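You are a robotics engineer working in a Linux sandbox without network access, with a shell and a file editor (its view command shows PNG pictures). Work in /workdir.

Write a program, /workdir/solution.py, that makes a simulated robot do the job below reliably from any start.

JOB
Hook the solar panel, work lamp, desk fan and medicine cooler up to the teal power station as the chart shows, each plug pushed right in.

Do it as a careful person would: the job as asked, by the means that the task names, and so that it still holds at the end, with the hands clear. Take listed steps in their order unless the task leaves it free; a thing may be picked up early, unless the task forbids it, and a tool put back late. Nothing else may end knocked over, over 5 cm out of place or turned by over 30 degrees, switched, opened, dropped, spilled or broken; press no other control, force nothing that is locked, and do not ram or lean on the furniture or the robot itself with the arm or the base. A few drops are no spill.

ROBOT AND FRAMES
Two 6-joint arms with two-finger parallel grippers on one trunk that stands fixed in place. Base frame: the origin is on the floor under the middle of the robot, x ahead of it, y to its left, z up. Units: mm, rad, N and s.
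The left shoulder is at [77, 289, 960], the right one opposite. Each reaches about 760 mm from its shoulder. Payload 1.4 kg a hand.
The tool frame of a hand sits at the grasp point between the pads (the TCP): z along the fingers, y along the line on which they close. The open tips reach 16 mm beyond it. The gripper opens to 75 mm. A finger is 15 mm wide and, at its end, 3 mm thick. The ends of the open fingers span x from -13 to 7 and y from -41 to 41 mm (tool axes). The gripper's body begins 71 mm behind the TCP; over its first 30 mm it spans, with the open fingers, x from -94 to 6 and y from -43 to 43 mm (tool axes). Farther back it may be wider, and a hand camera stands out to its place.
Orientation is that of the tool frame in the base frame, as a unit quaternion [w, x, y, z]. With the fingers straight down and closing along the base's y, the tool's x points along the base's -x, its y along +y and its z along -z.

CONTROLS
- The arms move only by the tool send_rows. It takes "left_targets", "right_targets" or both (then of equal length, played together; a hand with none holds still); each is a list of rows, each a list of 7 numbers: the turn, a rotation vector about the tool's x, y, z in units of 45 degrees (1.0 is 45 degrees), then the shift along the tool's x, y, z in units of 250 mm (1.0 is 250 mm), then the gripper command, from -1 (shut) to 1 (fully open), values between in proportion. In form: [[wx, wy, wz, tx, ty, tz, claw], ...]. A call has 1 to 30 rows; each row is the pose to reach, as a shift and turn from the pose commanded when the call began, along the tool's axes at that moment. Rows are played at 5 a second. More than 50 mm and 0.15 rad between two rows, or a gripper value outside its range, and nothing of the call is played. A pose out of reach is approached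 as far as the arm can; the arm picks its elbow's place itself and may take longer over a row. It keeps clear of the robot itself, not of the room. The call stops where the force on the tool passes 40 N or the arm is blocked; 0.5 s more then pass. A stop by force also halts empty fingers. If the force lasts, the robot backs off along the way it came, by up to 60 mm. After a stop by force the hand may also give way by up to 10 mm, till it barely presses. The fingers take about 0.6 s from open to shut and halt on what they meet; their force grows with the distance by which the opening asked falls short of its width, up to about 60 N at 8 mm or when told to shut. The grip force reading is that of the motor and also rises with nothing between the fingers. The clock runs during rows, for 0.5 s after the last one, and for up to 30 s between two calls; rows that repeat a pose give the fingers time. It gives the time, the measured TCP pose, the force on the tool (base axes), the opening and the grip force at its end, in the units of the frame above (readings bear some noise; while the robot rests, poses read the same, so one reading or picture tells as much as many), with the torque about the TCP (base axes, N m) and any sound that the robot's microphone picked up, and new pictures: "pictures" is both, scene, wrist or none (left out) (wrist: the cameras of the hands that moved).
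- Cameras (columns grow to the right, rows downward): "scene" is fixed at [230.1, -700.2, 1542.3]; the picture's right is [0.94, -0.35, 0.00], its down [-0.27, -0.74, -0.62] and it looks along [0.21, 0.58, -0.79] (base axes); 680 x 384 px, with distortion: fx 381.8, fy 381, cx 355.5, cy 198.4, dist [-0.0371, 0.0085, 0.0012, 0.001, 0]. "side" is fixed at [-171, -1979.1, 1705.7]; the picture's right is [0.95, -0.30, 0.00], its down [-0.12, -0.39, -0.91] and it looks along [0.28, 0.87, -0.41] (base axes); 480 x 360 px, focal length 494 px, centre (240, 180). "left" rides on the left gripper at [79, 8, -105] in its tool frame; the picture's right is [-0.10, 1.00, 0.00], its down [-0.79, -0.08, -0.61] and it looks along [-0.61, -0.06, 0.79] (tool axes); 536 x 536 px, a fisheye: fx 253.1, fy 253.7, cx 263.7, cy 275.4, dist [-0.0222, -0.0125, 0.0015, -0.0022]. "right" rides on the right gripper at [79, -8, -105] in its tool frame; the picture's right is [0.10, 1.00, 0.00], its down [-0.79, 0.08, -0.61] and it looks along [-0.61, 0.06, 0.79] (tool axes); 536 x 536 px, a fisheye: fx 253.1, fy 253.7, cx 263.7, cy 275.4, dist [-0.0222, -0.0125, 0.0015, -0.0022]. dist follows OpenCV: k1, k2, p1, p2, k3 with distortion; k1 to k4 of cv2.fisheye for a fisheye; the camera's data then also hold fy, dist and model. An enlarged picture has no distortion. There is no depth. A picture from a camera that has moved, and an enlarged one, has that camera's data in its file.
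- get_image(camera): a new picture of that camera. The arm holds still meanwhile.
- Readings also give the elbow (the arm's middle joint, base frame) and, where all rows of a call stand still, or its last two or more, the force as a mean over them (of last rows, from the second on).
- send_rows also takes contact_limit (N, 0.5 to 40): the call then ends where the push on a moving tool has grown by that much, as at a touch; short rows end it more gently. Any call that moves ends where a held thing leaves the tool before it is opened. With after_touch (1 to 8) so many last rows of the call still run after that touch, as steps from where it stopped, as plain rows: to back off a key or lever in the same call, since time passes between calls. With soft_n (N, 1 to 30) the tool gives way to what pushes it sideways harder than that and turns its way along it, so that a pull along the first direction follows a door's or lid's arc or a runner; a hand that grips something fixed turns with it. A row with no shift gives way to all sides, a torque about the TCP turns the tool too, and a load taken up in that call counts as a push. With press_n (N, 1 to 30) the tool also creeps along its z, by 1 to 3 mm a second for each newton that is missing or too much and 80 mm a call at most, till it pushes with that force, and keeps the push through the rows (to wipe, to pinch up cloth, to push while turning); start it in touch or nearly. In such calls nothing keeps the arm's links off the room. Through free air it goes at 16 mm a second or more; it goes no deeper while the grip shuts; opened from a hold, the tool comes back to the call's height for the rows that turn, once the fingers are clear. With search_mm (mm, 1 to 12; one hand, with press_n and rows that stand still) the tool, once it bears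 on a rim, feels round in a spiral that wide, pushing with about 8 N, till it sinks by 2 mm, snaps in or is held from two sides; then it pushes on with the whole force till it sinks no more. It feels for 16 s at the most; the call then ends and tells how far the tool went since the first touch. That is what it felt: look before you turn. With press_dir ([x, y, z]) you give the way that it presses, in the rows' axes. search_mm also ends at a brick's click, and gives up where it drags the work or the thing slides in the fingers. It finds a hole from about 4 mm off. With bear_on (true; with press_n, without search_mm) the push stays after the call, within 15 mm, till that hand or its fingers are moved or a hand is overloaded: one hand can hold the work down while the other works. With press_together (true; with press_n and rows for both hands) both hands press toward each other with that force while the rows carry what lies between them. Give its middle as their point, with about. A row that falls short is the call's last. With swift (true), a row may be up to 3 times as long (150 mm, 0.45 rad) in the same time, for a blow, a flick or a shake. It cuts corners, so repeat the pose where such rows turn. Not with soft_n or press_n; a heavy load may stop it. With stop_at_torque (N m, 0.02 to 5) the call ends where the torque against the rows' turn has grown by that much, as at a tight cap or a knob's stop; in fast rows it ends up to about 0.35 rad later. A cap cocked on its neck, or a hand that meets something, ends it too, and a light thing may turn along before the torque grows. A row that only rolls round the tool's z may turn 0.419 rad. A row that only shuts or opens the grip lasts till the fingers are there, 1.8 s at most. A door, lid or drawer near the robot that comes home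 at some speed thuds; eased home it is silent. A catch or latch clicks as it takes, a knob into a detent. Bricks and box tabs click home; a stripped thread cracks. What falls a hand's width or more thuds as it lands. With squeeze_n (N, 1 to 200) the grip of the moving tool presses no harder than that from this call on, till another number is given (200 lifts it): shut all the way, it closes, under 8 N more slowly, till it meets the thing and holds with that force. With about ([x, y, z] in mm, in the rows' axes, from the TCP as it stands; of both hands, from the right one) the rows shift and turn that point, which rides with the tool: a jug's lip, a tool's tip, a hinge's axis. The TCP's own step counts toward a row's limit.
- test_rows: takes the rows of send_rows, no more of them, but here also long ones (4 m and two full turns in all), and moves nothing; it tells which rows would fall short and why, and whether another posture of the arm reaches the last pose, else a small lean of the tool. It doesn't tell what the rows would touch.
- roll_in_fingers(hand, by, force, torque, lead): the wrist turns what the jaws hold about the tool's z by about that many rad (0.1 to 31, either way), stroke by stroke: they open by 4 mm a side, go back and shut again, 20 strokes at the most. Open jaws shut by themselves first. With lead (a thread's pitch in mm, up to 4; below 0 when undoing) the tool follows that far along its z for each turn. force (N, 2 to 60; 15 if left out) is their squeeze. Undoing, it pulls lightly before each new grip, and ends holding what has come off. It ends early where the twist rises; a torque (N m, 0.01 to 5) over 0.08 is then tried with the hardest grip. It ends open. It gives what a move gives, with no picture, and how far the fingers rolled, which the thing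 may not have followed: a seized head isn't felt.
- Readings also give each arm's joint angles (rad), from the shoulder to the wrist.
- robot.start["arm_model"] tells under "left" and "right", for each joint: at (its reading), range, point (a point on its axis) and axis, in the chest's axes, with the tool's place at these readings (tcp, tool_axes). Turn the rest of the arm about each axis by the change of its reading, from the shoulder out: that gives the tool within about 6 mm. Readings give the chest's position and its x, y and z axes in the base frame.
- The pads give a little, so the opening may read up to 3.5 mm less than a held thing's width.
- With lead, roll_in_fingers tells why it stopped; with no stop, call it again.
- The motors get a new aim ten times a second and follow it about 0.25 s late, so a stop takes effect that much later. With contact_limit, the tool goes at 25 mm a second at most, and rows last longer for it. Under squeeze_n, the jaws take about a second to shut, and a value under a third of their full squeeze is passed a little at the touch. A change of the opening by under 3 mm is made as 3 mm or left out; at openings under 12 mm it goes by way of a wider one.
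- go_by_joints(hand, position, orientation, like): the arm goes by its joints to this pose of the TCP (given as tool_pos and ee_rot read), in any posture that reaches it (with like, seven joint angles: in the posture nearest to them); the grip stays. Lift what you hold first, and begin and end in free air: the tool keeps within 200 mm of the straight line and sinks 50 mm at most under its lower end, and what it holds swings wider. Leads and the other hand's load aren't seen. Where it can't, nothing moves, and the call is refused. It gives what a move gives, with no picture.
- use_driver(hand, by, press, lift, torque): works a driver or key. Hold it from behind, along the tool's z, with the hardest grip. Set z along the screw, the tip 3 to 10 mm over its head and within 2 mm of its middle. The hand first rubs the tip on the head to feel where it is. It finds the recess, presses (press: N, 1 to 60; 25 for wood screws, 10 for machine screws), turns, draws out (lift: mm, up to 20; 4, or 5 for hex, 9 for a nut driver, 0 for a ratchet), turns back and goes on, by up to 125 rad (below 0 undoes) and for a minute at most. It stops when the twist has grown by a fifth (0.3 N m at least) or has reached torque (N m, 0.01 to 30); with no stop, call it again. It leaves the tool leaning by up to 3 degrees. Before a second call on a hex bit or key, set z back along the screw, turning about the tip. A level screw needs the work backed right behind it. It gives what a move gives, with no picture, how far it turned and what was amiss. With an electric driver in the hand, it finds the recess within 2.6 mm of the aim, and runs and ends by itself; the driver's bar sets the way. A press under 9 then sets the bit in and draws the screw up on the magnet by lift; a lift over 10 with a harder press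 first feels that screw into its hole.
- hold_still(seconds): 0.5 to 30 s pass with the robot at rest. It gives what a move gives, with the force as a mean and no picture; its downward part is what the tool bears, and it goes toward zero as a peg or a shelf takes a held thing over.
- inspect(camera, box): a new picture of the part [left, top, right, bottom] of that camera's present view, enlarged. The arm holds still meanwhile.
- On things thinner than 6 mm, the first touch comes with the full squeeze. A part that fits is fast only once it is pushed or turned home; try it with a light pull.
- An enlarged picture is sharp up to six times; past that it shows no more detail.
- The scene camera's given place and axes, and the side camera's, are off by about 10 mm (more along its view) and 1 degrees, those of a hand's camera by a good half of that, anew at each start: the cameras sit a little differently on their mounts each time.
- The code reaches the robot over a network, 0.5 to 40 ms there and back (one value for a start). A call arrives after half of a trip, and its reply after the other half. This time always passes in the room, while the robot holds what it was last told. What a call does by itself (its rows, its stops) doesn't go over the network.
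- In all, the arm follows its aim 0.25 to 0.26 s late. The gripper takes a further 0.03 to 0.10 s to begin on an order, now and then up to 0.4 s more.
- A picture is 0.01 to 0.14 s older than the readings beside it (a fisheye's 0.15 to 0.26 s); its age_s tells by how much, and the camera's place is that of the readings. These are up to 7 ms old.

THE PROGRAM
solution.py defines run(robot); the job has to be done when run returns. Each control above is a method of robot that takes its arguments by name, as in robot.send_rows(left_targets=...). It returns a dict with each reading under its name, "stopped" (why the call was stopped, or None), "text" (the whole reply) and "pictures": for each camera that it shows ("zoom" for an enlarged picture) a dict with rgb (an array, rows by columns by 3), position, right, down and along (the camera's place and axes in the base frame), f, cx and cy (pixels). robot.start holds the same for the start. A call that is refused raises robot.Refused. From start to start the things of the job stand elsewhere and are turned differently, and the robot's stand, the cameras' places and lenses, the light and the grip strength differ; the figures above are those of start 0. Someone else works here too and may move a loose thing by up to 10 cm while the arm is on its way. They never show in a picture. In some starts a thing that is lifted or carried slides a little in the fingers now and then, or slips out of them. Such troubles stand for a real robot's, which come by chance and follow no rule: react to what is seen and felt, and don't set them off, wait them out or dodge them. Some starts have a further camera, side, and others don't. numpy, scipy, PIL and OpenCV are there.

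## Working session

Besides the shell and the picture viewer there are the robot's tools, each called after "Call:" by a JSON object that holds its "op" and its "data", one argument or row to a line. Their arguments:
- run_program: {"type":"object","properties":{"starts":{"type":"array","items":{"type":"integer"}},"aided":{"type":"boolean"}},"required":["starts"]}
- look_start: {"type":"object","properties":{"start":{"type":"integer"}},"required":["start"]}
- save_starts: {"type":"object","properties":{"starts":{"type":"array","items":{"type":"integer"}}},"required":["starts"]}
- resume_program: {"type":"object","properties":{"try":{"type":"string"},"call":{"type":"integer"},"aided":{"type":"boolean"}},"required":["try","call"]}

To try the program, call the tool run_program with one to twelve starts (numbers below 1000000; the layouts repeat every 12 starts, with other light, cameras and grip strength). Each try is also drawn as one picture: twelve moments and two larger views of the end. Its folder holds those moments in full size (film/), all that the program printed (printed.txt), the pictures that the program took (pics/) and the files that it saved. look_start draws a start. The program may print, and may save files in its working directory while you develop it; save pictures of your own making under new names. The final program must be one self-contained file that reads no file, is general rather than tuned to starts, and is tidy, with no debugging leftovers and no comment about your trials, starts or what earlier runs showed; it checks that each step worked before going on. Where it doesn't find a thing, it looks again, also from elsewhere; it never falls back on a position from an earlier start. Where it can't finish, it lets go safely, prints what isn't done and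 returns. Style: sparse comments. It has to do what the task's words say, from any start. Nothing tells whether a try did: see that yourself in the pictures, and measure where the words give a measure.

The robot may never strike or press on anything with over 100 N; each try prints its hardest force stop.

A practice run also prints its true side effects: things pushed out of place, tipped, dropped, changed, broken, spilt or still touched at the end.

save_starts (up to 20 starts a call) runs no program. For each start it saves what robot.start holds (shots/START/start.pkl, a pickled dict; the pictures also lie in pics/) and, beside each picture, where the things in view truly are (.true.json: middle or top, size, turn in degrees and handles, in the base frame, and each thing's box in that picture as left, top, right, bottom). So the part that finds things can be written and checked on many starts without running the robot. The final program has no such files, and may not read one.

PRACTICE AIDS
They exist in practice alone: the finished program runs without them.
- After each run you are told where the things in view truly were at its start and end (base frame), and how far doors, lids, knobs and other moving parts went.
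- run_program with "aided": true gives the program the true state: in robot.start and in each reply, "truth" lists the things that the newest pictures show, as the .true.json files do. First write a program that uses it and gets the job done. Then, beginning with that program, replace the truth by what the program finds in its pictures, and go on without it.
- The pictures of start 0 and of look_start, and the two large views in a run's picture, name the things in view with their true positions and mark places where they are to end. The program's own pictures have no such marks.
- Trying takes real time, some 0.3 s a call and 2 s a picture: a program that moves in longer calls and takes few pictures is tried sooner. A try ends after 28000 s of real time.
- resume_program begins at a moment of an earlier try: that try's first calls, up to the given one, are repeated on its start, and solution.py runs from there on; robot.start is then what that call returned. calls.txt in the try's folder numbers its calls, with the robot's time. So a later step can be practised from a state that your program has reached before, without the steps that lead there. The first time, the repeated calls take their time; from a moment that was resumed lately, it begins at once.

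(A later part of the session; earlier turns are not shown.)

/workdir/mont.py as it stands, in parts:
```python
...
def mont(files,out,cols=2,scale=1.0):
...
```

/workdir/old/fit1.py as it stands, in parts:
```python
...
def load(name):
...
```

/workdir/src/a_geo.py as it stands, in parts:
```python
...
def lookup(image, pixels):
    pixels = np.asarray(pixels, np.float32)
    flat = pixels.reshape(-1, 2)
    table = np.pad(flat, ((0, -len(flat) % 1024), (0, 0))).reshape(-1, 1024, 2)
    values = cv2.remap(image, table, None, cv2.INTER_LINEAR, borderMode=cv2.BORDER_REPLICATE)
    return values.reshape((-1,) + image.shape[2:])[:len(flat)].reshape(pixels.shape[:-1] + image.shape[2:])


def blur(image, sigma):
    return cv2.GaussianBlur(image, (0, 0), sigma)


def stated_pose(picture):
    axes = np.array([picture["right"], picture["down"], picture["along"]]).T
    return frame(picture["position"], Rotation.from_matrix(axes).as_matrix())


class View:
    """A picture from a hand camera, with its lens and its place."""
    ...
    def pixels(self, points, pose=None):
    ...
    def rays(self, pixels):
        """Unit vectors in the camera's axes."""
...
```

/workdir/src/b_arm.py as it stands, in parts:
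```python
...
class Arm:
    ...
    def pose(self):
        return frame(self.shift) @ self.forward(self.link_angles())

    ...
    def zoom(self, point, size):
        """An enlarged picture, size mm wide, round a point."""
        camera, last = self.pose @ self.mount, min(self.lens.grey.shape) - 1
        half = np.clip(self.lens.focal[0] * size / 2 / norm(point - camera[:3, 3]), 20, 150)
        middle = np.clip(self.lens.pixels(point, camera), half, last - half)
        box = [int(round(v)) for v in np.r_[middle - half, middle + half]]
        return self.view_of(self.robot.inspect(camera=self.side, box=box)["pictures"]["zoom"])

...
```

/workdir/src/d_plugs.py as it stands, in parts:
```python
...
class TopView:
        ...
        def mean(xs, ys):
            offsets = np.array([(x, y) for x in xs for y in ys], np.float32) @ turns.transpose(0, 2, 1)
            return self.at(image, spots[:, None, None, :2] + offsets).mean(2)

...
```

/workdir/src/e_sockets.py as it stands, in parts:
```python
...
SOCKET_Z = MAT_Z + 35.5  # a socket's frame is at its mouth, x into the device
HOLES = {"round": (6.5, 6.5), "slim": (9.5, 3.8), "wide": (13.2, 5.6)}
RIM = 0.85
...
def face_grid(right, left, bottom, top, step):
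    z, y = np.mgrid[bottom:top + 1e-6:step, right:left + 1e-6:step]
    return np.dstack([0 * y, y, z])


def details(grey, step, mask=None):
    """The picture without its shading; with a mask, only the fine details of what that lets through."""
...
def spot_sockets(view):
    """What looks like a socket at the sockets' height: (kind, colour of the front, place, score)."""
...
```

Call:
{"op": "run_program", "data": {
  "starts": [60,61,62,63,64,65,66,67,68,69,70,71]
}}

```text
start 60: the program ran to its end; ended at 1131 s after 550 calls; force stops 0; side effects: none; picture: runs/041_start60/film.png
truly, at the start (base frame, mm): yellow lead middle [366.0, -251.0, 744.0]; yellow round plug middle [376.0, -63.0, 748.0], turned -3.0 degrees; yellow round plug middle [356.0, -440.0, 748.0], turned 177.0 degrees; white lead middle [448.0, -234.0, 744.0]; white slim plug middle [435.0, -47.0, 747.0], turned 4.0 degrees; white wide plug middle [460.0, -423.0, 747.0], turned -176.0 degrees; blue lead middle [433.0, 201.0, 744.0]; blue wide plug middle [418.0, 389.0, 747.0], turned 5.0 degrees; blue slim plug middle [448.0, 14.0, 747.0], turned -176.0 degrees; red lead middle [332.0, 199.0, 744.0]; red round plug middle [331.0, 388.0, 748.0], turned 0.0 degrees; red round plug middle [332.0, 10.0, 748.0], turned -180.0 degrees; work lamp middle [596.0, 151.0, 814.0], turned -98.0 degrees; desk fan middle [586.0, -214.0, 827.0], turned -89.0 degrees; teal power station middle [611.0, -28.0, 819.0], turned -91.0 degrees; solar panel middle [631.0, 302.0, 883.0], turned -90.0 degrees
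truly, at the end (base frame, mm): yellow lead middle [441.0, 187.0, 760.0]; yellow round plug middle [531.0, 271.0, 780.0], turned -89.0 degrees; yellow round plug middle [533.0, 49.0, 779.0], turned -92.0 degrees; white lead middle [437.0, 122.0, 760.0]; white slim plug middle [525.0, 160.0, 779.0], turned -98.0 degrees; white wide plug middle [532.0, -1.0, 780.0], turned -92.0 degrees; blue lead middle [458.0, -156.0, 767.0]; blue wide plug middle [531.0, -51.0, 780.0], turned -92.0 degrees; blue slim plug middle [516.0, -215.0, 780.0], turned -89.0 degrees; red lead middle [451.0, -186.0, 760.0]; red round plug middle [530.0, -101.0, 780.0], turned -91.0 degrees; red round plug middle [501.0, -333.0, 780.0], turned -90.0 degrees; gauze box middle [410.0, -585.0, 759.0], turned 3.0 degrees; penlight box middle [405.0, -665.0, 757.0], turned 1.0 degrees; medicine cooler middle [600.0, -353.0, 804.0], turned -90.0 degrees; address label middle [590.0, -620.0, 815.0], turned -90.0 degrees

start 61: the program ran to its end; ended at 1179 s after 575 calls; force stops 0; side effects: none; picture: runs/041_start61/film.png
truly, at the start (base frame, mm): yellow lead middle [350.0, -252.0, 744.0]; yellow round plug middle [351.0, -63.0, 748.0], turned 0.0 degrees; yellow round plug middle [349.0, -441.0, 748.0], turned 180.0 degrees; white lead middle [425.0, -243.0, 744.0]; white slim plug middle [428.0, -56.0, 747.0], turned -1.0 degrees; white wide plug middle [422.0, -432.0, 747.0], turned 179.0 degrees; blue lead middle [421.0, 198.0, 744.0]; blue wide plug middle [418.0, 387.0, 747.0], turned 1.0 degrees; blue slim plug middle [424.0, 11.0, 747.0], turned -179.0 degrees; red lead middle [353.0, 196.0, 744.0]; red round plug middle [355.0, 385.0, 748.0],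 turned -1.0 degrees; red round plug middle [350.0, 7.0, 748.0], turned 179.0 degrees; work lamp middle [613.0, 138.0, 814.0], turned -90.0 degrees; teal power station middle [579.0, -30.0, 819.0], turned -90.0 degrees; solar panel middle [637.0, 301.0, 883.0], turned -93.0 degrees; desk fan middle [592.0, -212.0, 827.0], turned -86.0 degrees
truly, at the end (base frame, mm): yellow lead middle [431.0, 191.0, 759.0]; yellow round plug middle [535.0, 275.0, 780.0], turned -92.0 degrees; yellow round plug middle [499.0, 44.0, 780.0], turned -90.0 degrees; white lead middle [431.0, 116.0, 760.0]; white slim plug middle [542.0, 139.0, 779.0], turned -92.0 degrees; white wide plug middle [500.0, -6.0, 780.0], turned -90.0 degrees; blue lead middle [413.0, -105.0, 761.0]; blue wide plug middle [500.0, -56.0, 780.0], turned -90.0 degrees; blue slim plug middle [521.0, -216.0, 780.0], turned -86.0 degrees; red lead middle [423.0, -197.0, 760.0]; red round plug middle [500.0, -106.0, 779.0], turned -89.0 degrees; red round plug middle [499.0, -347.0, 780.0], turned -92.0 degrees; gauze box middle [410.0, -585.0, 759.0], turned 3.0 degrees; penlight box middle [405.0, -665.0, 757.0], turned 1.0 degrees; medicine cooler middle [598.0, -370.0, 804.0], turned -92.0 degrees; address label middle [590.0, -620.0, 815.0], turned -90.0 degrees

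start 62: the program ran to its end; ended at 1099 s after 540 calls; force stops 0; side effects: none; picture: runs/041_start62/film.png
truly, at the start (base frame, mm): yellow lead middle [346.0, -223.0, 744.0]; yellow round plug middle [337.0, -34.0, 748.0], turned 3.0 degrees; yellow round plug middle [355.0, -412.0, 748.0], turned -177.0 degrees; white lead middle [462.0, -173.0, 744.0]; white slim plug middle [457.0, 14.0, 747.0], turned 2.0 degrees; white wide plug middle [468.0, -362.0, 747.0], turned -178.0 degrees; blue lead middle [413.0, 206.0, 744.0]; blue wide plug middle [417.0, 395.0, 747.0], turned -1.0 degrees; blue slim plug middle [409.0, 18.0, 747.0], turned 179.0 degrees; red lead middle [393.0, 143.0, 746.0]; red round plug middle [450.0, 317.0, 748.0], turned -7.0 degrees; red round plug middle [402.0, -58.0, 748.0], turned 173.0 degrees; work lamp middle [621.0, 163.0, 814.0], turned -90.0 degrees; desk fan middle [570.0, -210.0, 827.0], turned -90.0 degrees; teal power station middle [601.0, -24.0, 819.0], turned -96.0 degrees; solar panel middle [639.0, 307.0, 883.0], turned -89.0 degrees
truly, at the end (base frame, mm): yellow lead middle [446.0, 202.0, 759.0]; yellow round plug middle [539.0, 276.0, 780.0], turned -90.0 degrees; yellow round plug middle [529.0, 59.0, 780.0], turned -96.0 degrees; white lead middle [447.0, 135.0, 760.0]; white slim plug middle [551.0, 163.0, 780.0], turned -90.0 degrees; white wide plug middle [524.0, 9.0, 780.0], turned -96.0 degrees; blue lead middle [423.0, -80.0, 760.0]; blue wide plug middle [519.0, -41.0, 780.0], turned -96.0 degrees; blue slim plug middle [499.0, -210.0, 780.0], turned -90.0 degrees; red lead middle [419.0, -197.0, 760.0]; red round plug middle [514.0, -91.0, 780.0], turned -95.0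 degrees; red round plug middle [500.0, -333.0, 779.0], turned -91.0 degrees; gauze box middle [410.0, -585.0, 759.0], turned 3.0 degrees; penlight box middle [405.0, -665.0, 757.0], turned 1.0 degrees; medicine cooler middle [600.0, -353.0, 804.0], turned -90.0 degrees; address label middle [590.0, -620.0, 815.0], turned -90.0 degrees

start 63: the program ran to its end; ended at 1191 s after 588 calls; force stops 0; side effects: none; picture: runs/041_start63/film.png
truly, at the start (base frame, mm): yellow lead middle [377.0, -285.0, 744.0]; yellow round plug middle [402.0, -98.0, 748.0], turned -7.0 degrees; yellow round plug middle [353.0, -473.0, 748.0], turned 172.0 degrees; white lead middle [444.0, -301.0, 744.0]; white slim plug middle [438.0, -114.0, 747.0], turned 2.0 degrees; white wide plug middle [449.0, -490.0, 747.0], turned -178.0 degrees; blue lead middle [446.0, 141.0, 744.0]; blue wide plug middle [439.0, 330.0, 747.0], turned 2.0 degrees; blue slim plug middle [452.0, -47.0, 747.0], turned -178.0 degrees; red lead middle [350.0, 143.0, 744.0]; red round plug middle [359.0, 332.0, 748.0], turned -3.0 degrees; red round plug middle [341.0, -46.0, 748.0], turned 177.0 degrees; work lamp middle [570.0, 103.0, 814.0], turned -90.0 degrees; teal power station middle [599.0, -74.0, 819.0], turned -95.0 degrees; desk fan middle [579.0, -260.0, 827.0], turned -89.0 degrees; solar panel middle [610.0, 250.0, 883.0], turned -95.0 degrees
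truly, at the end (base frame, mm): yellow lead middle [427.0, 146.0, 758.0]; yellow round plug middle [507.0, 228.0, 780.0], turned -94.0 degrees; yellow round plug middle [526.0, 8.0, 780.0], turned -96.0 degrees; white lead middle [417.0, 73.0, 760.0]; white slim plug middle [499.0, 104.0, 779.0], turned -93.0 degrees; white wide plug middle [522.0, -42.0, 780.0], turned -95.0 degrees; blue lead middle [422.0, -135.0, 760.0]; blue wide plug middle [518.0, -92.0, 780.0], turned -95.0 degrees; blue slim plug middle [508.0, -261.0, 780.0], turned -89.0 degrees; red lead middle [434.0, -227.0, 758.0]; red round plug middle [514.0, -142.0, 779.0], turned -95.0 degrees; red round plug middle [507.0, -381.0, 780.0], turned -97.0 degrees; gauze box middle [410.0, -635.0, 759.0], turned 3.0 degrees; medicine cooler middle [603.0, -412.0, 804.0], turned -96.0 degrees; desk fan middle [579.0, -260.0, 827.0], turned -89.0 degrees; penlight box middle [405.0, -715.0, 757.0], turned 1.0 degrees

start 64: the program ran to its end; ended at 132 s after 76 calls; force stops 0; side effects: none; picture: runs/041_start64/film.png
truly, at the start (base frame, mm): yellow lead middle [391.0, -158.0, 748.0]; yellow round plug middle [410.0, 29.0, 748.0], turned -5.0 degrees; yellow round plug middle [381.0, -349.0, 748.0], turned 179.0 degrees; white lead middle [380.0, -249.0, 744.0]; white slim plug middle [395.0, -65.0, 747.0], turned -6.0 degrees; white wide plug middle [374.0, -438.0, 747.0], turned 177.0 degrees; blue lead middle [347.0, 93.0, 744.0]; blue wide plug middle [340.0, 284.0, 747.0], turned 1.0 degrees; blue slim plug middle [347.0, -94.0, 747.0], turned 179.0 degrees; red lead middle [383.0, 170.0, 746.0]; red round plug middle [405.0, 354.0, 748.0], turned -8.0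 degrees; red round plug middle [349.0, -8.0, 748.0], turned 165.0 degrees; desk fan middle [560.0, -202.0, 827.0], turned -98.0 degrees; teal power station middle [542.0, -14.0, 819.0], turned -88.0 degrees; work lamp middle [533.0, 157.0, 814.0], turned -88.0 degrees; medicine cooler middle [584.0, -356.0, 804.0], turned -93.0 degrees
truly, at the end (base frame, mm): yellow lead middle [391.0, -158.0, 748.0]; yellow round plug middle [410.0, 29.0, 748.0], turned -5.0 degrees; yellow round plug middle [381.0, -349.0, 748.0], turned 179.0 degrees; white lead middle [380.0, -249.0, 744.0]; white slim plug middle [395.0, -65.0, 747.0], turned -6.0 degrees; white wide plug middle [374.0, -438.0, 747.0], turned 177.0 degrees; blue lead middle [347.0, 93.0, 744.0]; blue wide plug middle [340.0, 284.0, 747.0], turned 1.0 degrees; blue slim plug middle [347.0, -94.0, 747.0], turned 179.0 degrees; red lead middle [383.0, 170.0, 746.0]; red round plug middle [405.0, 354.0, 748.0], turned -8.0 degrees; red round plug middle [349.0, -8.0, 748.0], turned 165.0 degrees; gauze box middle [360.0, -585.0, 759.0], turned 3.0 degrees; penlight box middle [355.0, -665.0, 757.0], turned 1.0 degrees; medicine cooler middle [584.0, -356.0, 804.0], turned -93.0 degrees; address label middle [540.0, -620.0, 815.0], turned -90.0 degrees
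Stopped: not found: solar panel
Not done: the yellow lead is not home in SOLAR OUT of the solar panel.
Not done: the yellow lead is not home in SOLAR IN of the power station.
Not done: the red lead is not home in 12 V IN of the medicine cooler.
Not done: the red lead is not home in 12 V OUT of the power station.
Not done: the white lead is not home in LAMP 5 V of the work lamp.
Not done: the white lead is not home in USB 1 of the power station.
Not done: the blue lead is not home in FAN 5 V of the desk fan.
Not done: the blue lead is not home in USB 2 of the power station.

start 65: the program ran to its end; ended at 1384 s after 671 calls; force stops 0; side effects: none; picture: runs/041_start65/film.png
truly, at the start (base frame, mm): yellow lead middle [361.0, -301.0, 744.0]; yellow round plug middle [370.0, -112.0, 748.0], turned -3.0 degrees; yellow round plug middle [352.0, -490.0, 748.0], turned 177.0 degrees; white lead middle [437.0, -241.0, 744.0]; white slim plug middle [459.0, -55.0, 747.0], turned -7.0 degrees; white wide plug middle [415.0, -429.0, 747.0], turned 173.0 degrees; blue lead middle [424.0, 129.0, 744.0]; blue wide plug middle [424.0, 318.0, 747.0], turned 0.0 degrees; blue slim plug middle [424.0, -59.0, 747.0], turned 180.0 degrees; red lead middle [365.0, 139.0, 744.0]; red round plug middle [338.0, 326.0, 748.0], turned 8.0 degrees; red round plug middle [392.0, -48.0, 748.0], turned -172.0 degrees; desk fan middle [579.0, -262.0, 827.0], turned -91.0 degrees; work lamp middle [585.0, 94.0, 814.0], turned -94.0 degrees; teal power station middle [579.0, -78.0, 819.0], turned -88.0 degrees; medicine cooler middle [615.0, -415.0, 804.0], turned -91.0 degrees
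truly, at the end (base frame, mm): yellow lead middle [420.0, 141.0, 760.0]; yellow round plug middle [515.0, 227.0, 779.0], turned -94.0 degrees; yellow round plug middle [496.0, -6.0, 779.0], turned -89.0 degrees; white lead middle [410.0, 56.0, 760.0]; white slim plug middle [514.0, 99.0, 780.0], turned -94.0 degrees; white wide plug middle [499.0, -56.0, 780.0], turned -88.0 degrees; blue lead middle [447.0, -221.0, 767.0]; blue wide plug middle [501.0, -106.0, 780.0], turned -88.0 degrees; blue slim plug middle [508.0, -260.0, 781.0], turned -95.0 degrees; red lead middle [438.0, -249.0, 759.0]; red round plug middle [502.0, -156.0, 780.0], turned -87.0 degrees; red round plug middle [515.0, -394.0, 780.0], turned -91.0 degrees; gauze box middle [410.0, -635.0, 759.0], turned 3.0 degrees; medicine cooler middle [615.0, -415.0, 804.0], turned -91.0 degrees; desk fan middle [579.0, -262.0, 827.0], turned -91.0 degrees; penlight box middle [405.0, -715.0, 757.0], turned 1.0 degrees

start 66: the program ran to its end; ended at 1114 s after 548 calls; force stops 0; side effects: none; picture: runs/041_start66/film.png
truly, at the start (base frame, mm): yellow lead middle [391.0, -354.0, 744.0]; yellow round plug middle [389.0, -165.0, 748.0], turned 1.0 degrees; yellow round plug middle [393.0, -543.0, 748.0], turned -179.0 degrees; white lead middle [461.0, -351.0, 744.0]; white slim plug middle [468.0, -163.0, 747.0], turned -2.0 degrees; white wide plug middle [454.0, -540.0, 747.0], turned 178.0 degrees; blue lead middle [436.0, 98.0, 744.0]; blue wide plug middle [426.0, 287.0, 747.0], turned 3.0 degrees; blue slim plug middle [445.0, -89.0, 747.0], turned -177.0 degrees; red lead middle [336.0, 98.0, 744.0]; red round plug middle [338.0, 287.0, 748.0], turned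 0.0 degrees; red round plug middle [335.0, -91.0, 748.0], turned 180.0 degrees; teal power station middle [580.0, -125.0, 819.0], turned -90.0 degrees; desk fan middle [611.0, -307.0, 827.0], turned -93.0 degrees; work lamp middle [585.0, 44.0, 814.0], turned -96.0 degrees; solar panel middle [605.0, 201.0, 883.0], turned -84.0 degrees
truly, at the end (base frame, mm): yellow lead middle [412.0, 83.0, 758.0]; yellow round plug middle [508.0, 161.0, 780.0], turned -84.0 degrees; yellow round plug middle [501.0, -50.0, 780.0], turned -91.0 degrees; white lead middle [417.0, 23.0, 760.0]; white slim plug middle [515.0, 51.0, 780.0], turned -96.0 degrees; white wide plug middle [500.0, -100.0, 780.0], turned -91.0 degrees; blue lead middle [423.0, -194.0, 761.0]; blue wide plug middle [500.0, -150.0, 780.0], turned -91.0 degrees; blue slim plug middle [540.0, -303.0, 780.0], turned -93.0 degrees; red lead middle [440.0, -297.0, 758.0]; red round plug middle [500.0, -200.0, 779.0], turned -89.0 degrees; red round plug middle [536.0, -438.0, 780.0], turned -89.0 degrees; gauze box middle [410.0, -685.0, 759.0], turned 3.0 degrees; medicine cooler middle [635.0, -456.0, 804.0], turned -89.0 degrees; desk fan middle [610.0, -307.0, 827.0], turned -93.0 degrees; solar panel middle [605.0, 201.0, 883.0], turned -84.0 degrees

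start 67: the program ran to its end; ended at 1243 s after 612 calls; force stops 0; side effects: none; picture: runs/041_start67/film.png
truly, at the start (base frame, mm): yellow lead middle [303.0, -356.0, 744.0]; yellow round plug middle [304.0, -167.0, 748.0], turned 0.0 degrees; yellow round plug middle [302.0, -546.0, 748.0], turned 180.0 degrees; white lead middle [402.0, -330.0, 744.0]; white slim plug middle [410.0, -143.0, 747.0], turned -2.0 degrees; white wide plug middle [395.0, -519.0, 747.0], turned 178.0 degrees; blue lead middle [367.0, 91.0, 744.0]; blue wide plug middle [363.0, 280.0, 747.0], turned 1.0 degrees; blue slim plug middle [370.0, -96.0, 747.0], turned -179.0 degrees; red lead middle [319.0, 59.0, 744.0]; red round plug middle [302.0, 247.0, 748.0], turned 5.0 degrees; red round plug middle [336.0, -130.0, 748.0], turned -175.0 degrees; desk fan middle [520.0, -310.0, 827.0], turned -90.0 degrees; work lamp middle [520.0, 53.0, 814.0], turned -90.0 degrees; teal power station middle [550.0, -130.0, 819.0], turned -88.0 degrees; medicine cooler middle [580.0, -457.0, 804.0], turned -83.0 degrees
truly, at the end (base frame, mm): yellow lead middle [392.0, 85.0, 758.0]; yellow round plug middle [491.0, 170.0, 780.0], turned -93.0 degrees; yellow round plug middle [467.0, -58.0, 779.0], turned -89.0 degrees; white lead middle [365.0, 8.0, 760.0]; white slim plug middle [449.0, 53.0, 780.0], turned -90.0 degrees; white wide plug middle [469.0, -108.0, 780.0], turned -88.0 degrees; blue lead middle [368.0, -192.0, 760.0]; blue wide plug middle [471.0, -158.0, 780.0], turned -88.0 degrees; blue slim plug middle [449.0, -310.0, 780.0], turned -90.0 degrees; red lead middle [390.0, -307.0, 761.0]; red round plug middle [474.0, -209.0, 780.0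], turned -87.0 degrees; red round plug middle [478.0, -449.0, 780.0], turned -83.0 degrees; desk fan middle [520.0, -310.0, 827.0], turned -90.0 degrees; medicine cooler middle [580.0, -457.0, 804.0], turned -83.0 degrees; gauze box middle [360.0, -685.0, 759.0], turned 3.0 degrees; address label middle [540.0, -720.0, 815.0], turned -90.0 degrees

start 68: the program ran to its end; ended at 1179 s after 582 calls; force stops 0; side effects: none; picture: runs/041_start68/film.png
truly, at the start (base frame, mm): yellow lead middle [314.0, -253.0, 744.0]; yellow round plug middle [289.0, -65.0, 748.0], turned 8.0 degrees; yellow round plug middle [339.0, -440.0, 748.0], turned -172.0 degrees; white lead middle [393.0, -231.0, 744.0]; white slim plug middle [398.0, -43.0, 747.0], turned -2.0 degrees; white wide plug middle [387.0, -419.0, 747.0], turned 178.0 degrees; blue lead middle [374.0, 203.0, 744.0]; blue wide plug middle [383.0, 392.0, 747.0], turned -3.0 degrees; blue slim plug middle [364.0, 16.0, 747.0], turned 177.0 degrees; red lead middle [292.0, 189.0, 744.0]; red round plug middle [294.0, 378.0, 748.0], turned -1.0 degrees; red round plug middle [290.0, 0.0, 748.0], turned 179.0 degrees; work lamp middle [540.0, 145.0, 814.0], turned -91.0 degrees; solar panel middle [567.0, 297.0, 883.0], turned -91.0 degrees; teal power station middle [527.0, -31.0, 819.0], turned -88.0 degrees; desk fan middle [569.0, -222.0, 827.0], turned -98.0 degrees
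truly, at the end (base frame, mm): yellow lead middle [366.0, 184.0, 759.0]; yellow round plug middle [466.0, 268.0, 780.0], turned -91.0 degrees; yellow round plug middle [444.0, 43.0, 780.0], turned -89.0 degrees; white lead middle [367.0, 113.0, 760.0]; white slim plug middle [469.0, 146.0, 780.0], turned -91.0 degrees; white wide plug middle [447.0, -8.0, 780.0], turned -88.0 degrees; blue lead middle [376.0, -106.0, 764.0]; blue wide plug middle [448.0, -58.0, 780.0], turned -89.0 degrees; blue slim plug middle [499.0, -213.0, 779.0], turned -97.0 degrees; red lead middle [384.0, -199.0, 760.0]; red round plug middle [449.0, -108.0, 780.0], turned -87.0 degrees; red round plug middle [480.0, -344.0, 780.0], turned -95.0 degrees; gauze box middle [360.0, -585.0, 759.0], turned 3.0 degrees; medicine cooler middle [578.0, -374.0, 804.0], turned -95.0 degrees; penlight box middle [355.0, -665.0, 757.0], turned 1.0 degrees; address label middle [540.0, -620.0, 815.0], turned -90.0 degrees

start 69: the program ran to its end; ended at 1269 s after 619 calls; force stops 0; side effects: none; picture: runs/041_start69/film.png
truly, at the start (base frame, mm): yellow lead middle [347.0, -347.0, 744.0]; yellow round plug middle [345.0, -158.0, 748.0], turned 1.0 degrees; yellow round plug middle [350.0, -537.0, 748.0], turned -179.0 degrees; white lead middle [414.0, -344.0, 744.0]; white slim plug middle [411.0, -156.0, 747.0], turned 1.0 degrees; white wide plug middle [417.0, -533.0, 747.0], turned -179.0 degrees; blue lead middle [466.0, 102.0, 744.0]; blue wide plug middle [468.0, 291.0, 747.0], turned -1.0 degrees; blue slim plug middle [464.0, -86.0, 747.0], turned 179.0 degrees; red lead middle [387.0, 102.0, 744.0]; red round plug middle [380.0, 291.0, 748.0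], turned 2.0 degrees; red round plug middle [393.0, -87.0, 748.0], turned -178.0 degrees; desk fan middle [564.0, -309.0, 827.0], turned -89.0 degrees; work lamp middle [607.0, 52.0, 814.0], turned -95.0 degrees; teal power station middle [616.0, -126.0, 819.0], turned -90.0 degrees; medicine cooler middle [600.0, -453.0, 804.0], turned -90.0 degrees
truly, at the end (base frame, mm): yellow lead middle [445.0, 81.0, 759.0]; yellow round plug middle [536.0, 161.0, 780.0], turned -74.0 degrees; yellow round plug middle [537.0, -51.0, 780.0], turned -91.0 degrees; white lead middle [445.0, 22.0, 760.0]; white slim plug middle [536.0, 58.0, 780.0], turned -95.0 degrees; white wide plug middle [536.0, -101.0, 780.0], turned -91.0 degrees; blue lead middle [451.0, -250.0, 768.0]; blue wide plug middle [535.0, -151.0, 780.0], turned -90.0 degrees; blue slim plug middle [493.0, -309.0, 781.0], turned -93.0 degrees; red lead middle [449.0, -289.0, 758.0]; red round plug middle [535.0, -201.0, 780.0], turned -90.0 degrees; red round plug middle [499.0, -433.0, 779.0], turned -90.0 degrees; desk fan middle [564.0, -309.0, 827.0], turned -89.0 degrees; medicine cooler middle [600.0, -453.0, 804.0], turned -90.0 degrees; gauze box middle [410.0, -685.0, 759.0], turned 3.0 degrees; penlight box middle [405.0, -765.0, 757.0], turned 1.0 degrees

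start 70: the program ran to its end; ended at 1246 s after 613 calls; force stops 0; side effects: none; picture: runs/041_start70/film.png
truly, at the start (base frame, mm): yellow lead middle [345.0, -177.0, 744.0]; yellow round plug middle [337.0, 12.0, 748.0], turned 3.0 degrees; yellow round plug middle [355.0, -366.0, 748.0], turned -177.0 degrees; white lead middle [449.0, -189.0, 744.0]; white slim plug middle [439.0, -1.0, 747.0], turned 3.0 degrees; white wide plug middle [460.0, -377.0, 747.0], turned -177.0 degrees; blue lead middle [449.0, 247.0, 744.0]; blue wide plug middle [459.0, 436.0, 747.0], turned -3.0 degrees; blue slim plug middle [439.0, 60.0, 747.0], turned 177.0 degrees; red lead middle [368.0, 194.0, 744.0]; red round plug middle [355.0, 382.0, 748.0], turned 4.0 degrees; red round plug middle [381.0, 5.0, 748.0], turned -176.0 degrees; desk fan middle [586.0, -154.0, 827.0], turned -89.0 degrees; work lamp middle [570.0, 203.0, 814.0], turned -90.0 degrees; teal power station middle [588.0, 31.0, 819.0], turned -86.0 degrees; medicine cooler middle [611.0, -310.0, 804.0], turned -91.0 degrees
truly, at the end (base frame, mm): yellow lead middle [414.0, 241.0, 760.0]; yellow round plug middle [501.0, 335.0, 780.0], turned -89.0 degrees; yellow round plug middle [503.0, 100.0, 780.0], turned -86.0 degrees; white lead middle [408.0, 165.0, 760.0]; white slim plug middle [499.0, 203.0, 780.0], turned -90.0 degrees; white wide plug middle [506.0, 51.0, 780.0], turned -87.0 degrees; blue lead middle [416.0, -44.0, 760.0]; blue wide plug middle [511.0, 0.0, 780.0], turned -86.0 degrees; blue slim plug middle [515.0, -156.0, 780.0], turned -89.0 degrees; red lead middle [428.0, -142.0, 761.0]; red round plug middle [514.0, -50.0, 779.0], turned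 -85.0 degrees; red round plug middle [512.0, -288.0, 780.0], turned -91.0 degrees; gauze box middle [410.0, -535.0, 759.0], turned 3.0 degrees; penlight box middle [405.0, -615.0, 757.0], turned 1.0 degrees; solar panel middle [602.0, 367.0, 883.0], turned -89.0 degrees; address label middle [590.0, -570.0, 815.0], turned -90.0 degrees

start 71: the program ran to its end; ended at 1200 s after 592 calls; force stops 0; side effects: none; picture: runs/041_start71/film.png
truly, at the start (base frame, mm): yellow lead middle [316.0, -352.0, 744.0]; yellow round plug middle [346.0, -166.0, 748.0], turned -9.0 degrees; yellow round plug middle [285.0, -539.0, 748.0], turned 171.0 degrees; white lead middle [394.0, -331.0, 744.0]; white slim plug middle [405.0, -144.0, 747.0], turned -3.0 degrees; white wide plug middle [384.0, -520.0, 747.0], turned 177.0 degrees; blue lead middle [367.0, 90.0, 744.0]; blue wide plug middle [371.0, 279.0, 747.0], turned -1.0 degrees; blue slim plug middle [362.0, -98.0, 747.0], turned 179.0 degrees; red lead middle [329.0, 97.0, 744.0]; red round plug middle [327.0, 286.0, 748.0], turned 0.0 degrees; red round plug middle [330.0, -92.0, 748.0], turned -180.0 degrees; desk fan middle [520.0, -310.0, 827.0], turned -90.0 degrees; teal power station middle [530.0, -125.0, 819.0], turned -90.0 degrees; medicine cooler middle [556.0, -454.0, 804.0], turned -95.0 degrees; solar panel middle [567.0, 204.0, 883.0], turned -89.0 degrees
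truly, at the end (base frame, mm): yellow lead middle [367.0, 87.0, 758.0]; yellow round plug middle [467.0, 173.0, 780.0], turned -89.0 degrees; yellow round plug middle [451.0, -50.0, 780.0], turned -91.0 degrees; white lead middle [357.0, 18.0, 760.0]; white slim plug middle [449.0, 53.0, 780.0], turned -90.0 degrees; white wide plug middle [450.0, -100.0, 780.0], turned -90.0 degrees; blue lead middle [355.0, -192.0, 760.0]; blue wide plug middle [450.0, -150.0, 780.0], turned -90.0 degrees; blue slim plug middle [449.0, -310.0, 780.0], turned -90.0 degrees; red lead middle [382.0, -286.0, 757.0]; red round plug middle [450.0, -200.0, 780.0], turned -89.0 degrees; red round plug middle [459.0, -426.0, 780.0], turned -95.0 degrees; medicine cooler middle [556.0, -454.0, 804.0], turned -95.0 degrees; desk fan middle [520.0, -310.0, 827.0], turned -90.0 degrees; gauze box middle [360.0, -685.0, 759.0], turned 3.0 degrees; solar panel middle [567.0, 204.0, 883.0], turned -89.0 degrees
```

```bash
cd /workdir; ls runs/041_start64 runs/041_start64/pics | tr '\n' ' '; tail -28 runs/041_start64/calls.txt | cut -c1-140; cat mont.py; python3 - <<'E'
import json,glob
for s in (4,9):
  for f in glob.glob(f'shots/{s}/pics/*.true.json'):
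    d=json.load(open(f))
    for t in (d if isinstance(d,list) else d.get('things',[])):
        if 'panel' in str(t.get('name')): print(s,f,str(t)[:200])
E
```

```text
runs/041_start64: calls.txt film film.png pics printed.txt solution.py  runs/041_start64/pics: 000_left.json 000_left.png 000_right.json 000_right.png 000_scene.json 000_scene.png 000_side.json 000_side.png 003_left.json 003_left.png 006_left.json 006_left.png 008_left.json 008_left.png 010_left.json 010_left.png 013_left.json 013_left.png 015_left.json 015_left.png 017_left.json 017_left.png 020_left.json 020_left.png 022_left.json 022_left.png 025_left.json 025_left.png 027_left.json 027_left.png 030_left.json 030_left.png 034_right.json 034_right.png 036_right.json 036_right.png 038_right.json 038_right.png 041_right.json 041_right.png 043_right.json 043_right.png 045_right.json 045_right.png 048_right.json 048_right.png 050_right.json 050_right.png 053_right.json 053_right.png 055_right.json 055_right.png 058_right.json 058_right.png 060_right.json 060_right.png 064_zoom.json 064_zoom.png 066_zoom.json 066_zoom.png 070_zoom.json 070_zoom.png 073_zoom.json 073_zoom.png 075_zoom.json 075_zoom.png 079_zoom.json 079_zoom.png 082_zoom.json 082_zoom.png 084_zoom.json 084_zoom.png 088_zoom.json 088_zoom.png 091_zoom.json 091_zoom.png 49 69.7 s send_rows
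50 69.8 s get_image
51 71.7 s send_rows
52 85.9 s send_rows
53 85.9 s inspect
54 88.7 s send_rows
55 88.7 s inspect
56 92.8 s send_rows
57 97.2 s send_rows
58 97.2 s inspect
59 100.1 s send_rows
60 100.1 s inspect
61 103.1 s send_rows
62 103.1 s inspect
63 106.4 s send_rows
64 110.2 s send_rows
65 110.3 s inspect
66 113.1 s send_rows
67 113.1 s inspect
68 116.0 s send_rows
69 116.0 s inspect
70 120.5 s send_rows
71 124.4 s send_rows
72 124.4 s inspect
73 127.4 s send_rows
74 127.5 s inspect
75 129.3 s send_rows
76 131.9 s send_rows
import cv2,numpy as np,sys
def mont(files,out,cols=2,scale=1.0):
    ims=[cv2.imread(f) if isinstance(f,str) else f for f in files]
    ims=[cv2.resize(i,None,fx=scale,fy=scale,interpolation=cv2.INTER_AREA if scale<1 else cv2.INTER_CUBIC) for i in ims]
    h=max(i.shape[0] for i in ims);w=max(i.shape[1] for i in ims)
    rows=(len(ims)+cols-1)//cols
    M=np.zeros((rows*h,cols*w,3),np.uint8)
    for k,i in enumerate(ims):
        M[k//cols*h:k//cols*h+i.shape[0],k%cols*w:k%cols*w+i.shape[1]]=i
    cv2.imwrite(out,M)
if __name__=='__main__':
    mont(sys.argv[4:],sys.argv[1],int(sys.argv[2]),float(sys.argv[3]))
```

View /workdir/runs/041_start64/film.png

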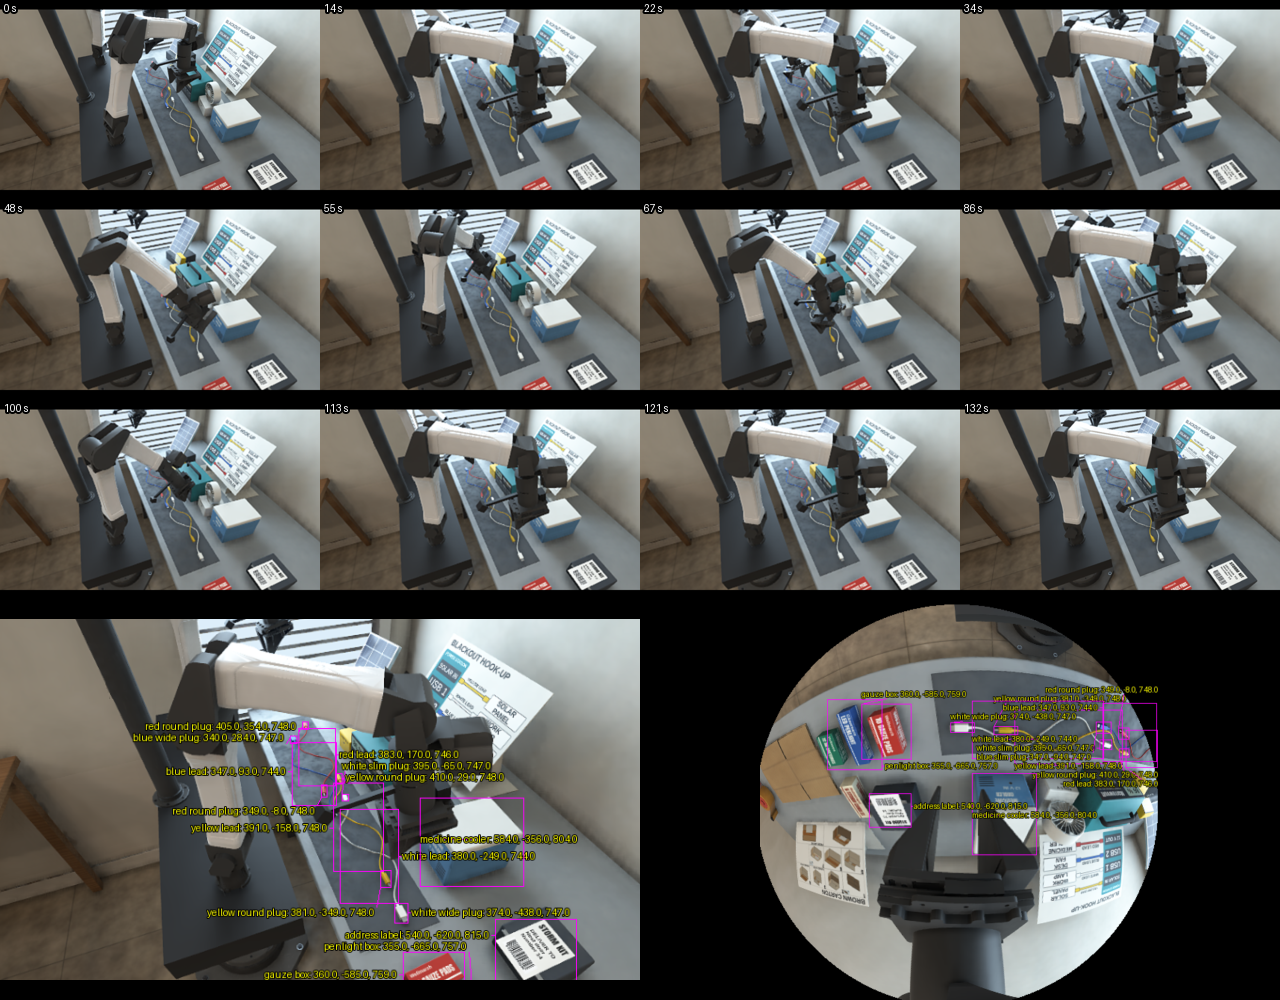

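```bash
cd /workdir && python3 - <<'E'
from mont import *
import glob
fs=sorted(glob.glob('runs/041_start64/pics/*zoom.png'))
mont([cv2.imread(fs[i])[::-1,::-1].copy() for i in (0,1,2,5,6,7)],'v/a.png',3,1.0)
E
cat lib.py | head -30
```

```text
import glob
for _f in sorted(glob.glob('/workdir/src/*.py'))+['/workdir/dev.py']: exec(compile(open(_f).read(),_f,'exec'))
from mont import mont
```

View /workdir/v/a.png

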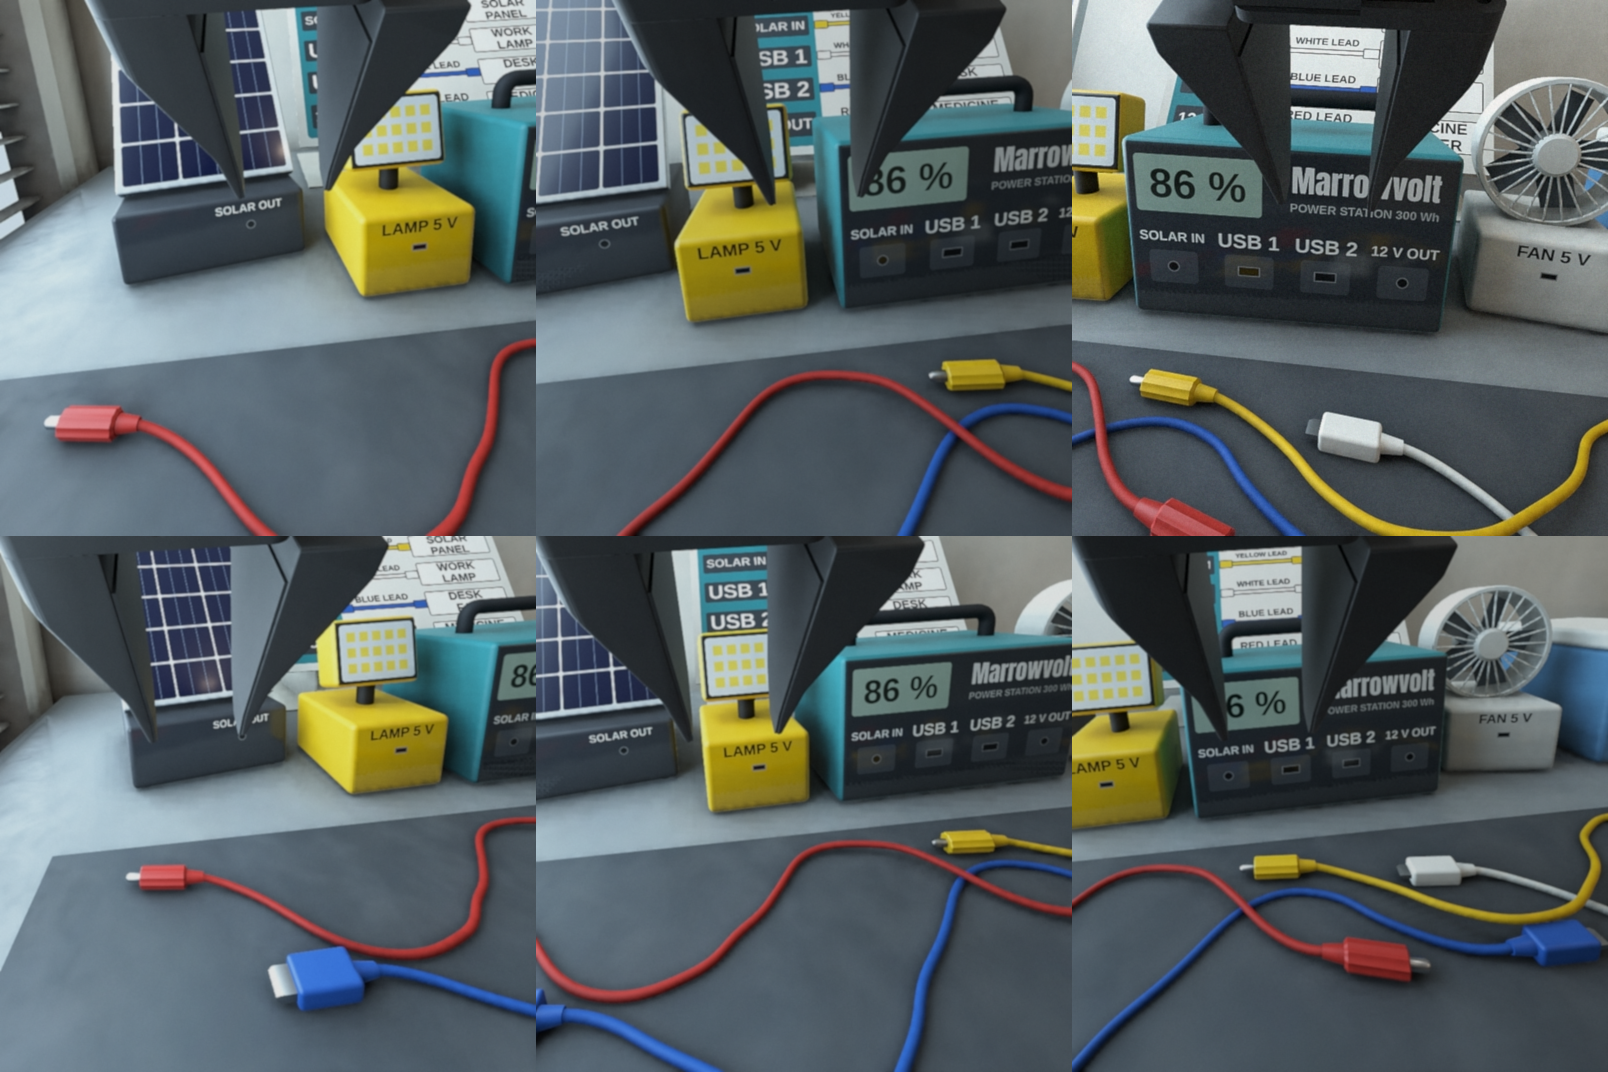

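```bash
cd /workdir && cat > t17.py <<'E'
from lib import *
import json,sys
def load(f):
    d=json.load(open(f[:-4]+'.json'));d['rgb']=cv2.imread(f)[...,::-1];return View(d,stated_pose(d))
def front_colour2(rgb,dark):
    return (_fc(rgb,dark),rgb.round().astype(int).tolist())
import lib
_fc=lib.front_colour;lib.front_colour=front_colour2
fs=sorted(glob.glob('runs/041_start64/pics/*zoom.png'))
for i in (0,1,2,3,6,7):
    v=load(fs[i])
    print(i,np.median(v.grey))
    for s in lib.spot_sockets(v):
        if s[3]>0.65: print('   ',s[0],s[1],s[2].round(),round(float(s[3]),2))
E
python3 t17.py
```

```text
0 102.0
    wide ('white', [136, 118, 77]) [424. 194. 778.] 0.65
    wide ('white', [130, 114, 76]) [423. 195. 778.] 0.65
    round ('yellow', [163, 124, 11]) [471. 144. 778.] 0.67
    slim ('yellow', [162, 124, 11]) [471. 144. 778.] 0.93
    wide ('yellow', [162, 124, 11]) [471. 144. 778.] 0.69
1 81.333336
    wide ('white', [122, 107, 74]) [413. 161. 778.] 0.7
    round ('yellow', [150, 116, 12]) [456. 147. 778.] 0.68
    round ('dark', [47, 48, 47]) [456.  54. 778.] 0.74
    slim ('yellow', [150, 116, 12]) [456. 147. 778.] 0.83
    slim ('white', [42, 43, 45]) [461.   3. 778.] 0.91
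    slim ('white', [38, 40, 41]) [465. -49. 778.] 0.93
    wide ('dark', [42, 43, 45]) [461.   3. 778.] 0.74
    wide ('dark', [38, 40, 41]) [465. -50. 778.] 0.74
    round ('yellow', [149, 116, 14]) [456. 147. 778.] 0.68
    round ('dark', [49, 49, 48]) [457.  54. 778.] 0.88
    slim ('yellow', [149, 116, 14]) [456. 147. 778.] 0.95
    slim ('white', [43, 44, 46]) [461.   3. 778.] 0.83
    slim ('white', [39, 40, 41]) [465. -49. 778.] 0.85
    wide ('yellow', [149, 116, 14]) [456. 147. 778.] 0.7
    wide ('dark', [43, 44, 46]) [461.   3. 778.] 0.86
    wide ('dark', [39, 40, 41]) [465. -49. 778.] 0.87
    round ('dark', [51, 53, 56]) [501. 254. 778.] 0.66
    wide ('white', [97, 103, 91]) [646. -22. 778.] 0.7
2 77.333336
    wide ('yellow', [65, 64, 36]) [386.  11. 778.] 0.66
    round ('dark', [44, 46, 48]) [489. -77. 778.] 0.87
    round ('dark', [50, 52, 57]) [497.  80. 778.] 0.91
    slim ('white', [46, 49, 52]) [491. -26. 778.] 0.84
    slim ('white', [56, 54, 52]) [494.  26. 778.] 0.78
    wide ('dark', [47, 49, 52]) [491. -27. 778.] 0.9
    wide ('dark', [56, 54, 52]) [494.  26. 778.] 0.91
    round ('white', [51, 52, 57]) [496.  81. 778.] 0.84
    round ('white', [129, 122, 115]) [ 506. -177.  778.] 0.67
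    slim ('white', [128, 121, 114]) [ 506. -176.  778.] 0.95
    wide ('white', [128, 121, 114]) [ 506. -176.  778.] 0.8
    wide ('white', [123, 119, 112]) [ 603. -246.  778.] 0.67
3 80.333336
    wide ('white', [97, 95, 92]) [ 464. -214.  778.] 0.68
    round ('dark', [50, 52, 53]) [510. -72. 778.] 0.84
    round ('blue', [58, 87, 110]) [ 513. -323.  778.] 0.97
    round ('white', [127, 123, 116]) [ 531. -183.  778.] 0.71
    slim ('blue', [58, 87, 110]) [ 513. -323.  778.] 0.72
    slim ('white', [52, 53, 53]) [513. -16. 778.] 0.74
    slim ('white', [128, 124, 117]) [ 531. -184.  778.] 0.97
    wide ('white', [52, 53, 53]) [513. -15. 778.] 0.86
    wide ('white', [128, 124, 117]) [ 531. -184.  778.] 0.75
    wide ('white', [112, 108, 101]) [ 661. -158.  778.] 0.66
    wide ('white', [109, 105, 98]) [ 661. -158.  778.] 0.67
6 86.0
    wide ('white', [135, 118, 73]) [405. 179. 778.] 0.71
    round ('yellow', [170, 129, 12]) [458. 148. 778.] 0.69
    round ('dark', [57, 54, 51]) [460.  51. 778.] 0.75
    slim ('yellow', [170, 129, 12]) [458. 148. 778.] 0.84
    round ('yellow', [169, 129, 14]) [458. 148. 778.] 0.69
    round ('dark', [58, 55, 51]) [461.  51. 778.] 0.85
    slim ('yellow', [169, 129, 14]) [458. 148. 778.] 0.93
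    slim ('white', [53, 53, 53]) [465.  -2. 778.] 0.81
    wide ('yellow', [169, 129, 14]) [458. 148. 778.] 0.69
    wide ('dark', [53, 53, 53]) [465.  -2. 778.] 0.83
7 75.333336
    round ('yellow', [152, 119, 14]) [444. 141. 778.] 0.69
    round ('dark', [45, 47, 50]) [445.  53. 778.] 0.76
    round ('dark', [39, 41, 42]) [457. -92. 778.] 0.73
    slim ('yellow', [152, 119, 14]) [444. 141. 778.] 0.86
    slim ('white', [48, 48, 47]) [449.   6. 778.] 0.9
    slim ('white', [43, 44, 46]) [453. -42. 778.] 0.84
    wide ('dark', [48, 48, 47]) [449.   6. 778.] 0.76
    wide ('dark', [43, 44, 46]) [453. -42. 778.] 0.74
    round ('dark', [40, 41, 42]) [457. -92. 778.] 0.85
    wide ('white', [94, 105, 95]) [640.  47. 778.] 0.71
```

```bash
cd /workdir && cat > t17.py <<'E'
from lib import *
import json,sys
def load(f):
    d=json.load(open(f[:-4]+'.json'));d['rgb']=cv2.imread(f)[...,::-1];return View(d,stated_pose(d))
fs=sorted(glob.glob('runs/041_start64/pics/*zoom.png'))
def sc(grey, kind, step,soft,front,rim):
    _, y, z = np.abs(face_grid(-13, 13, -8, 8, step)).transpose(2, 0, 1)
    width, height = HOLES[kind]
    outside = np.hypot(y, z) - width / 2 if kind == "round" else np.maximum(y - width / 2, z - height / 2)
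    hole, ring = (np.clip(0.5 - (outside - edge) / step, 0, 1).astype(np.float32) for edge in (0, RIM))
    image = details(grey, step)
    spread = np.sqrt(np.maximum(cv2.blur(image ** 2, y.shape[::-1]) - cv2.blur(image, y.shape[::-1]) ** 2, 0) + 0.01)
    stencil = details(blur(0.1 + front * (1 - ring) + rim * (ring - hole), soft / step), step)
    stencil = (stencil - stencil.mean()) / stencil.std() / stencil.size
    return cv2.filter2D(image, -1, stencil) / spread
ims=[]
for i,px in ((0,(251,224)),(1,(604-536,244)),(6,(624-536,750-536))):
    v=load(fs[i]);r=v.pose[:3,:3]@v.rays(535-np.array(px,float));e=v.pose[:3,3];p=e+r*(SOCKET_Z-e[2])/r[2]
    print(i,e,p)
    for x in (480,500,520,540):
        q=e+r*(x-e[0])/r[0];g=lookup(v.grey,v.pixels(face_grid(-30,30,-30,30,.5)+q))
        print('  ',x,[[round(float(sc(g,'round',.5,s,*fr)[50:70,50:70].max()),2) for s in (.3,.5,.7,.9)] for fr in ((.3,1),(.5,1),(1,.8))])
        ims.append(cv2.cvtColor(np.clip(g*2,0,255).astype(np.uint8)[::-1,::-1],8))
mont(ims,'v/a.png',4,2)
E
python3 t17.py
```

```text
0 [267.1 263.7 908.5] [519.62 265.38 777.5 ]
   480 [[0.23, 0.28, 0.32, 0.33], [0.11, 0.11, 0.11, 0.11], [0.14, 0.15, 0.15, 0.16]]
   500 [[0.42, 0.47, 0.5, 0.51], [0.22, 0.24, 0.25, 0.24], [0.1, 0.1, 0.1, 0.09]]
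   520 [[0.59, 0.64, 0.67, 0.67], [0.39, 0.42, 0.42, 0.4], [0.09, 0.08, 0.08, 0.08]]
   540 [[0.69, 0.75, 0.78, 0.79], [0.54, 0.56, 0.56, 0.54], [0.22, 0.23, 0.22, 0.21]]
1 [264.6 118.2 906.8] [500.34 252.97 777.5 ]
   480 [[0.34, 0.39, 0.42, 0.43], [0.16, 0.19, 0.2, 0.19], [0.14, 0.15, 0.15, 0.16]]
   500 [[0.53, 0.58, 0.6, 0.6], [0.34, 0.37, 0.37, 0.35], [0.06, 0.07, 0.07, 0.08]]
   520 [[0.67, 0.72, 0.74, 0.74], [0.5, 0.53, 0.52, 0.5], [0.18, 0.19, 0.18, 0.17]]
   540 [[0.74, 0.79, 0.82, 0.82], [0.62, 0.64, 0.64, 0.62], [0.34, 0.34, 0.33, 0.31]]
6 [223.3 192.1 905.2] [501.99 259.61 777.5 ]
   480 [[0.35, 0.4, 0.44, 0.45], [0.16, 0.19, 0.21, 0.2], [0.15, 0.16, 0.16, 0.17]]
   500 [[0.5, 0.55, 0.58, 0.59], [0.31, 0.34, 0.35, 0.33], [0.09, 0.09, 0.1, 0.1]]
   520 [[0.61, 0.67, 0.7, 0.71], [0.44, 0.47, 0.48, 0.46], [0.14, 0.14, 0.14, 0.13]]
   540 [[0.69, 0.74, 0.78, 0.8], [0.55, 0.58, 0.59, 0.57], [0.27, 0.27, 0.27, 0.25]]
```

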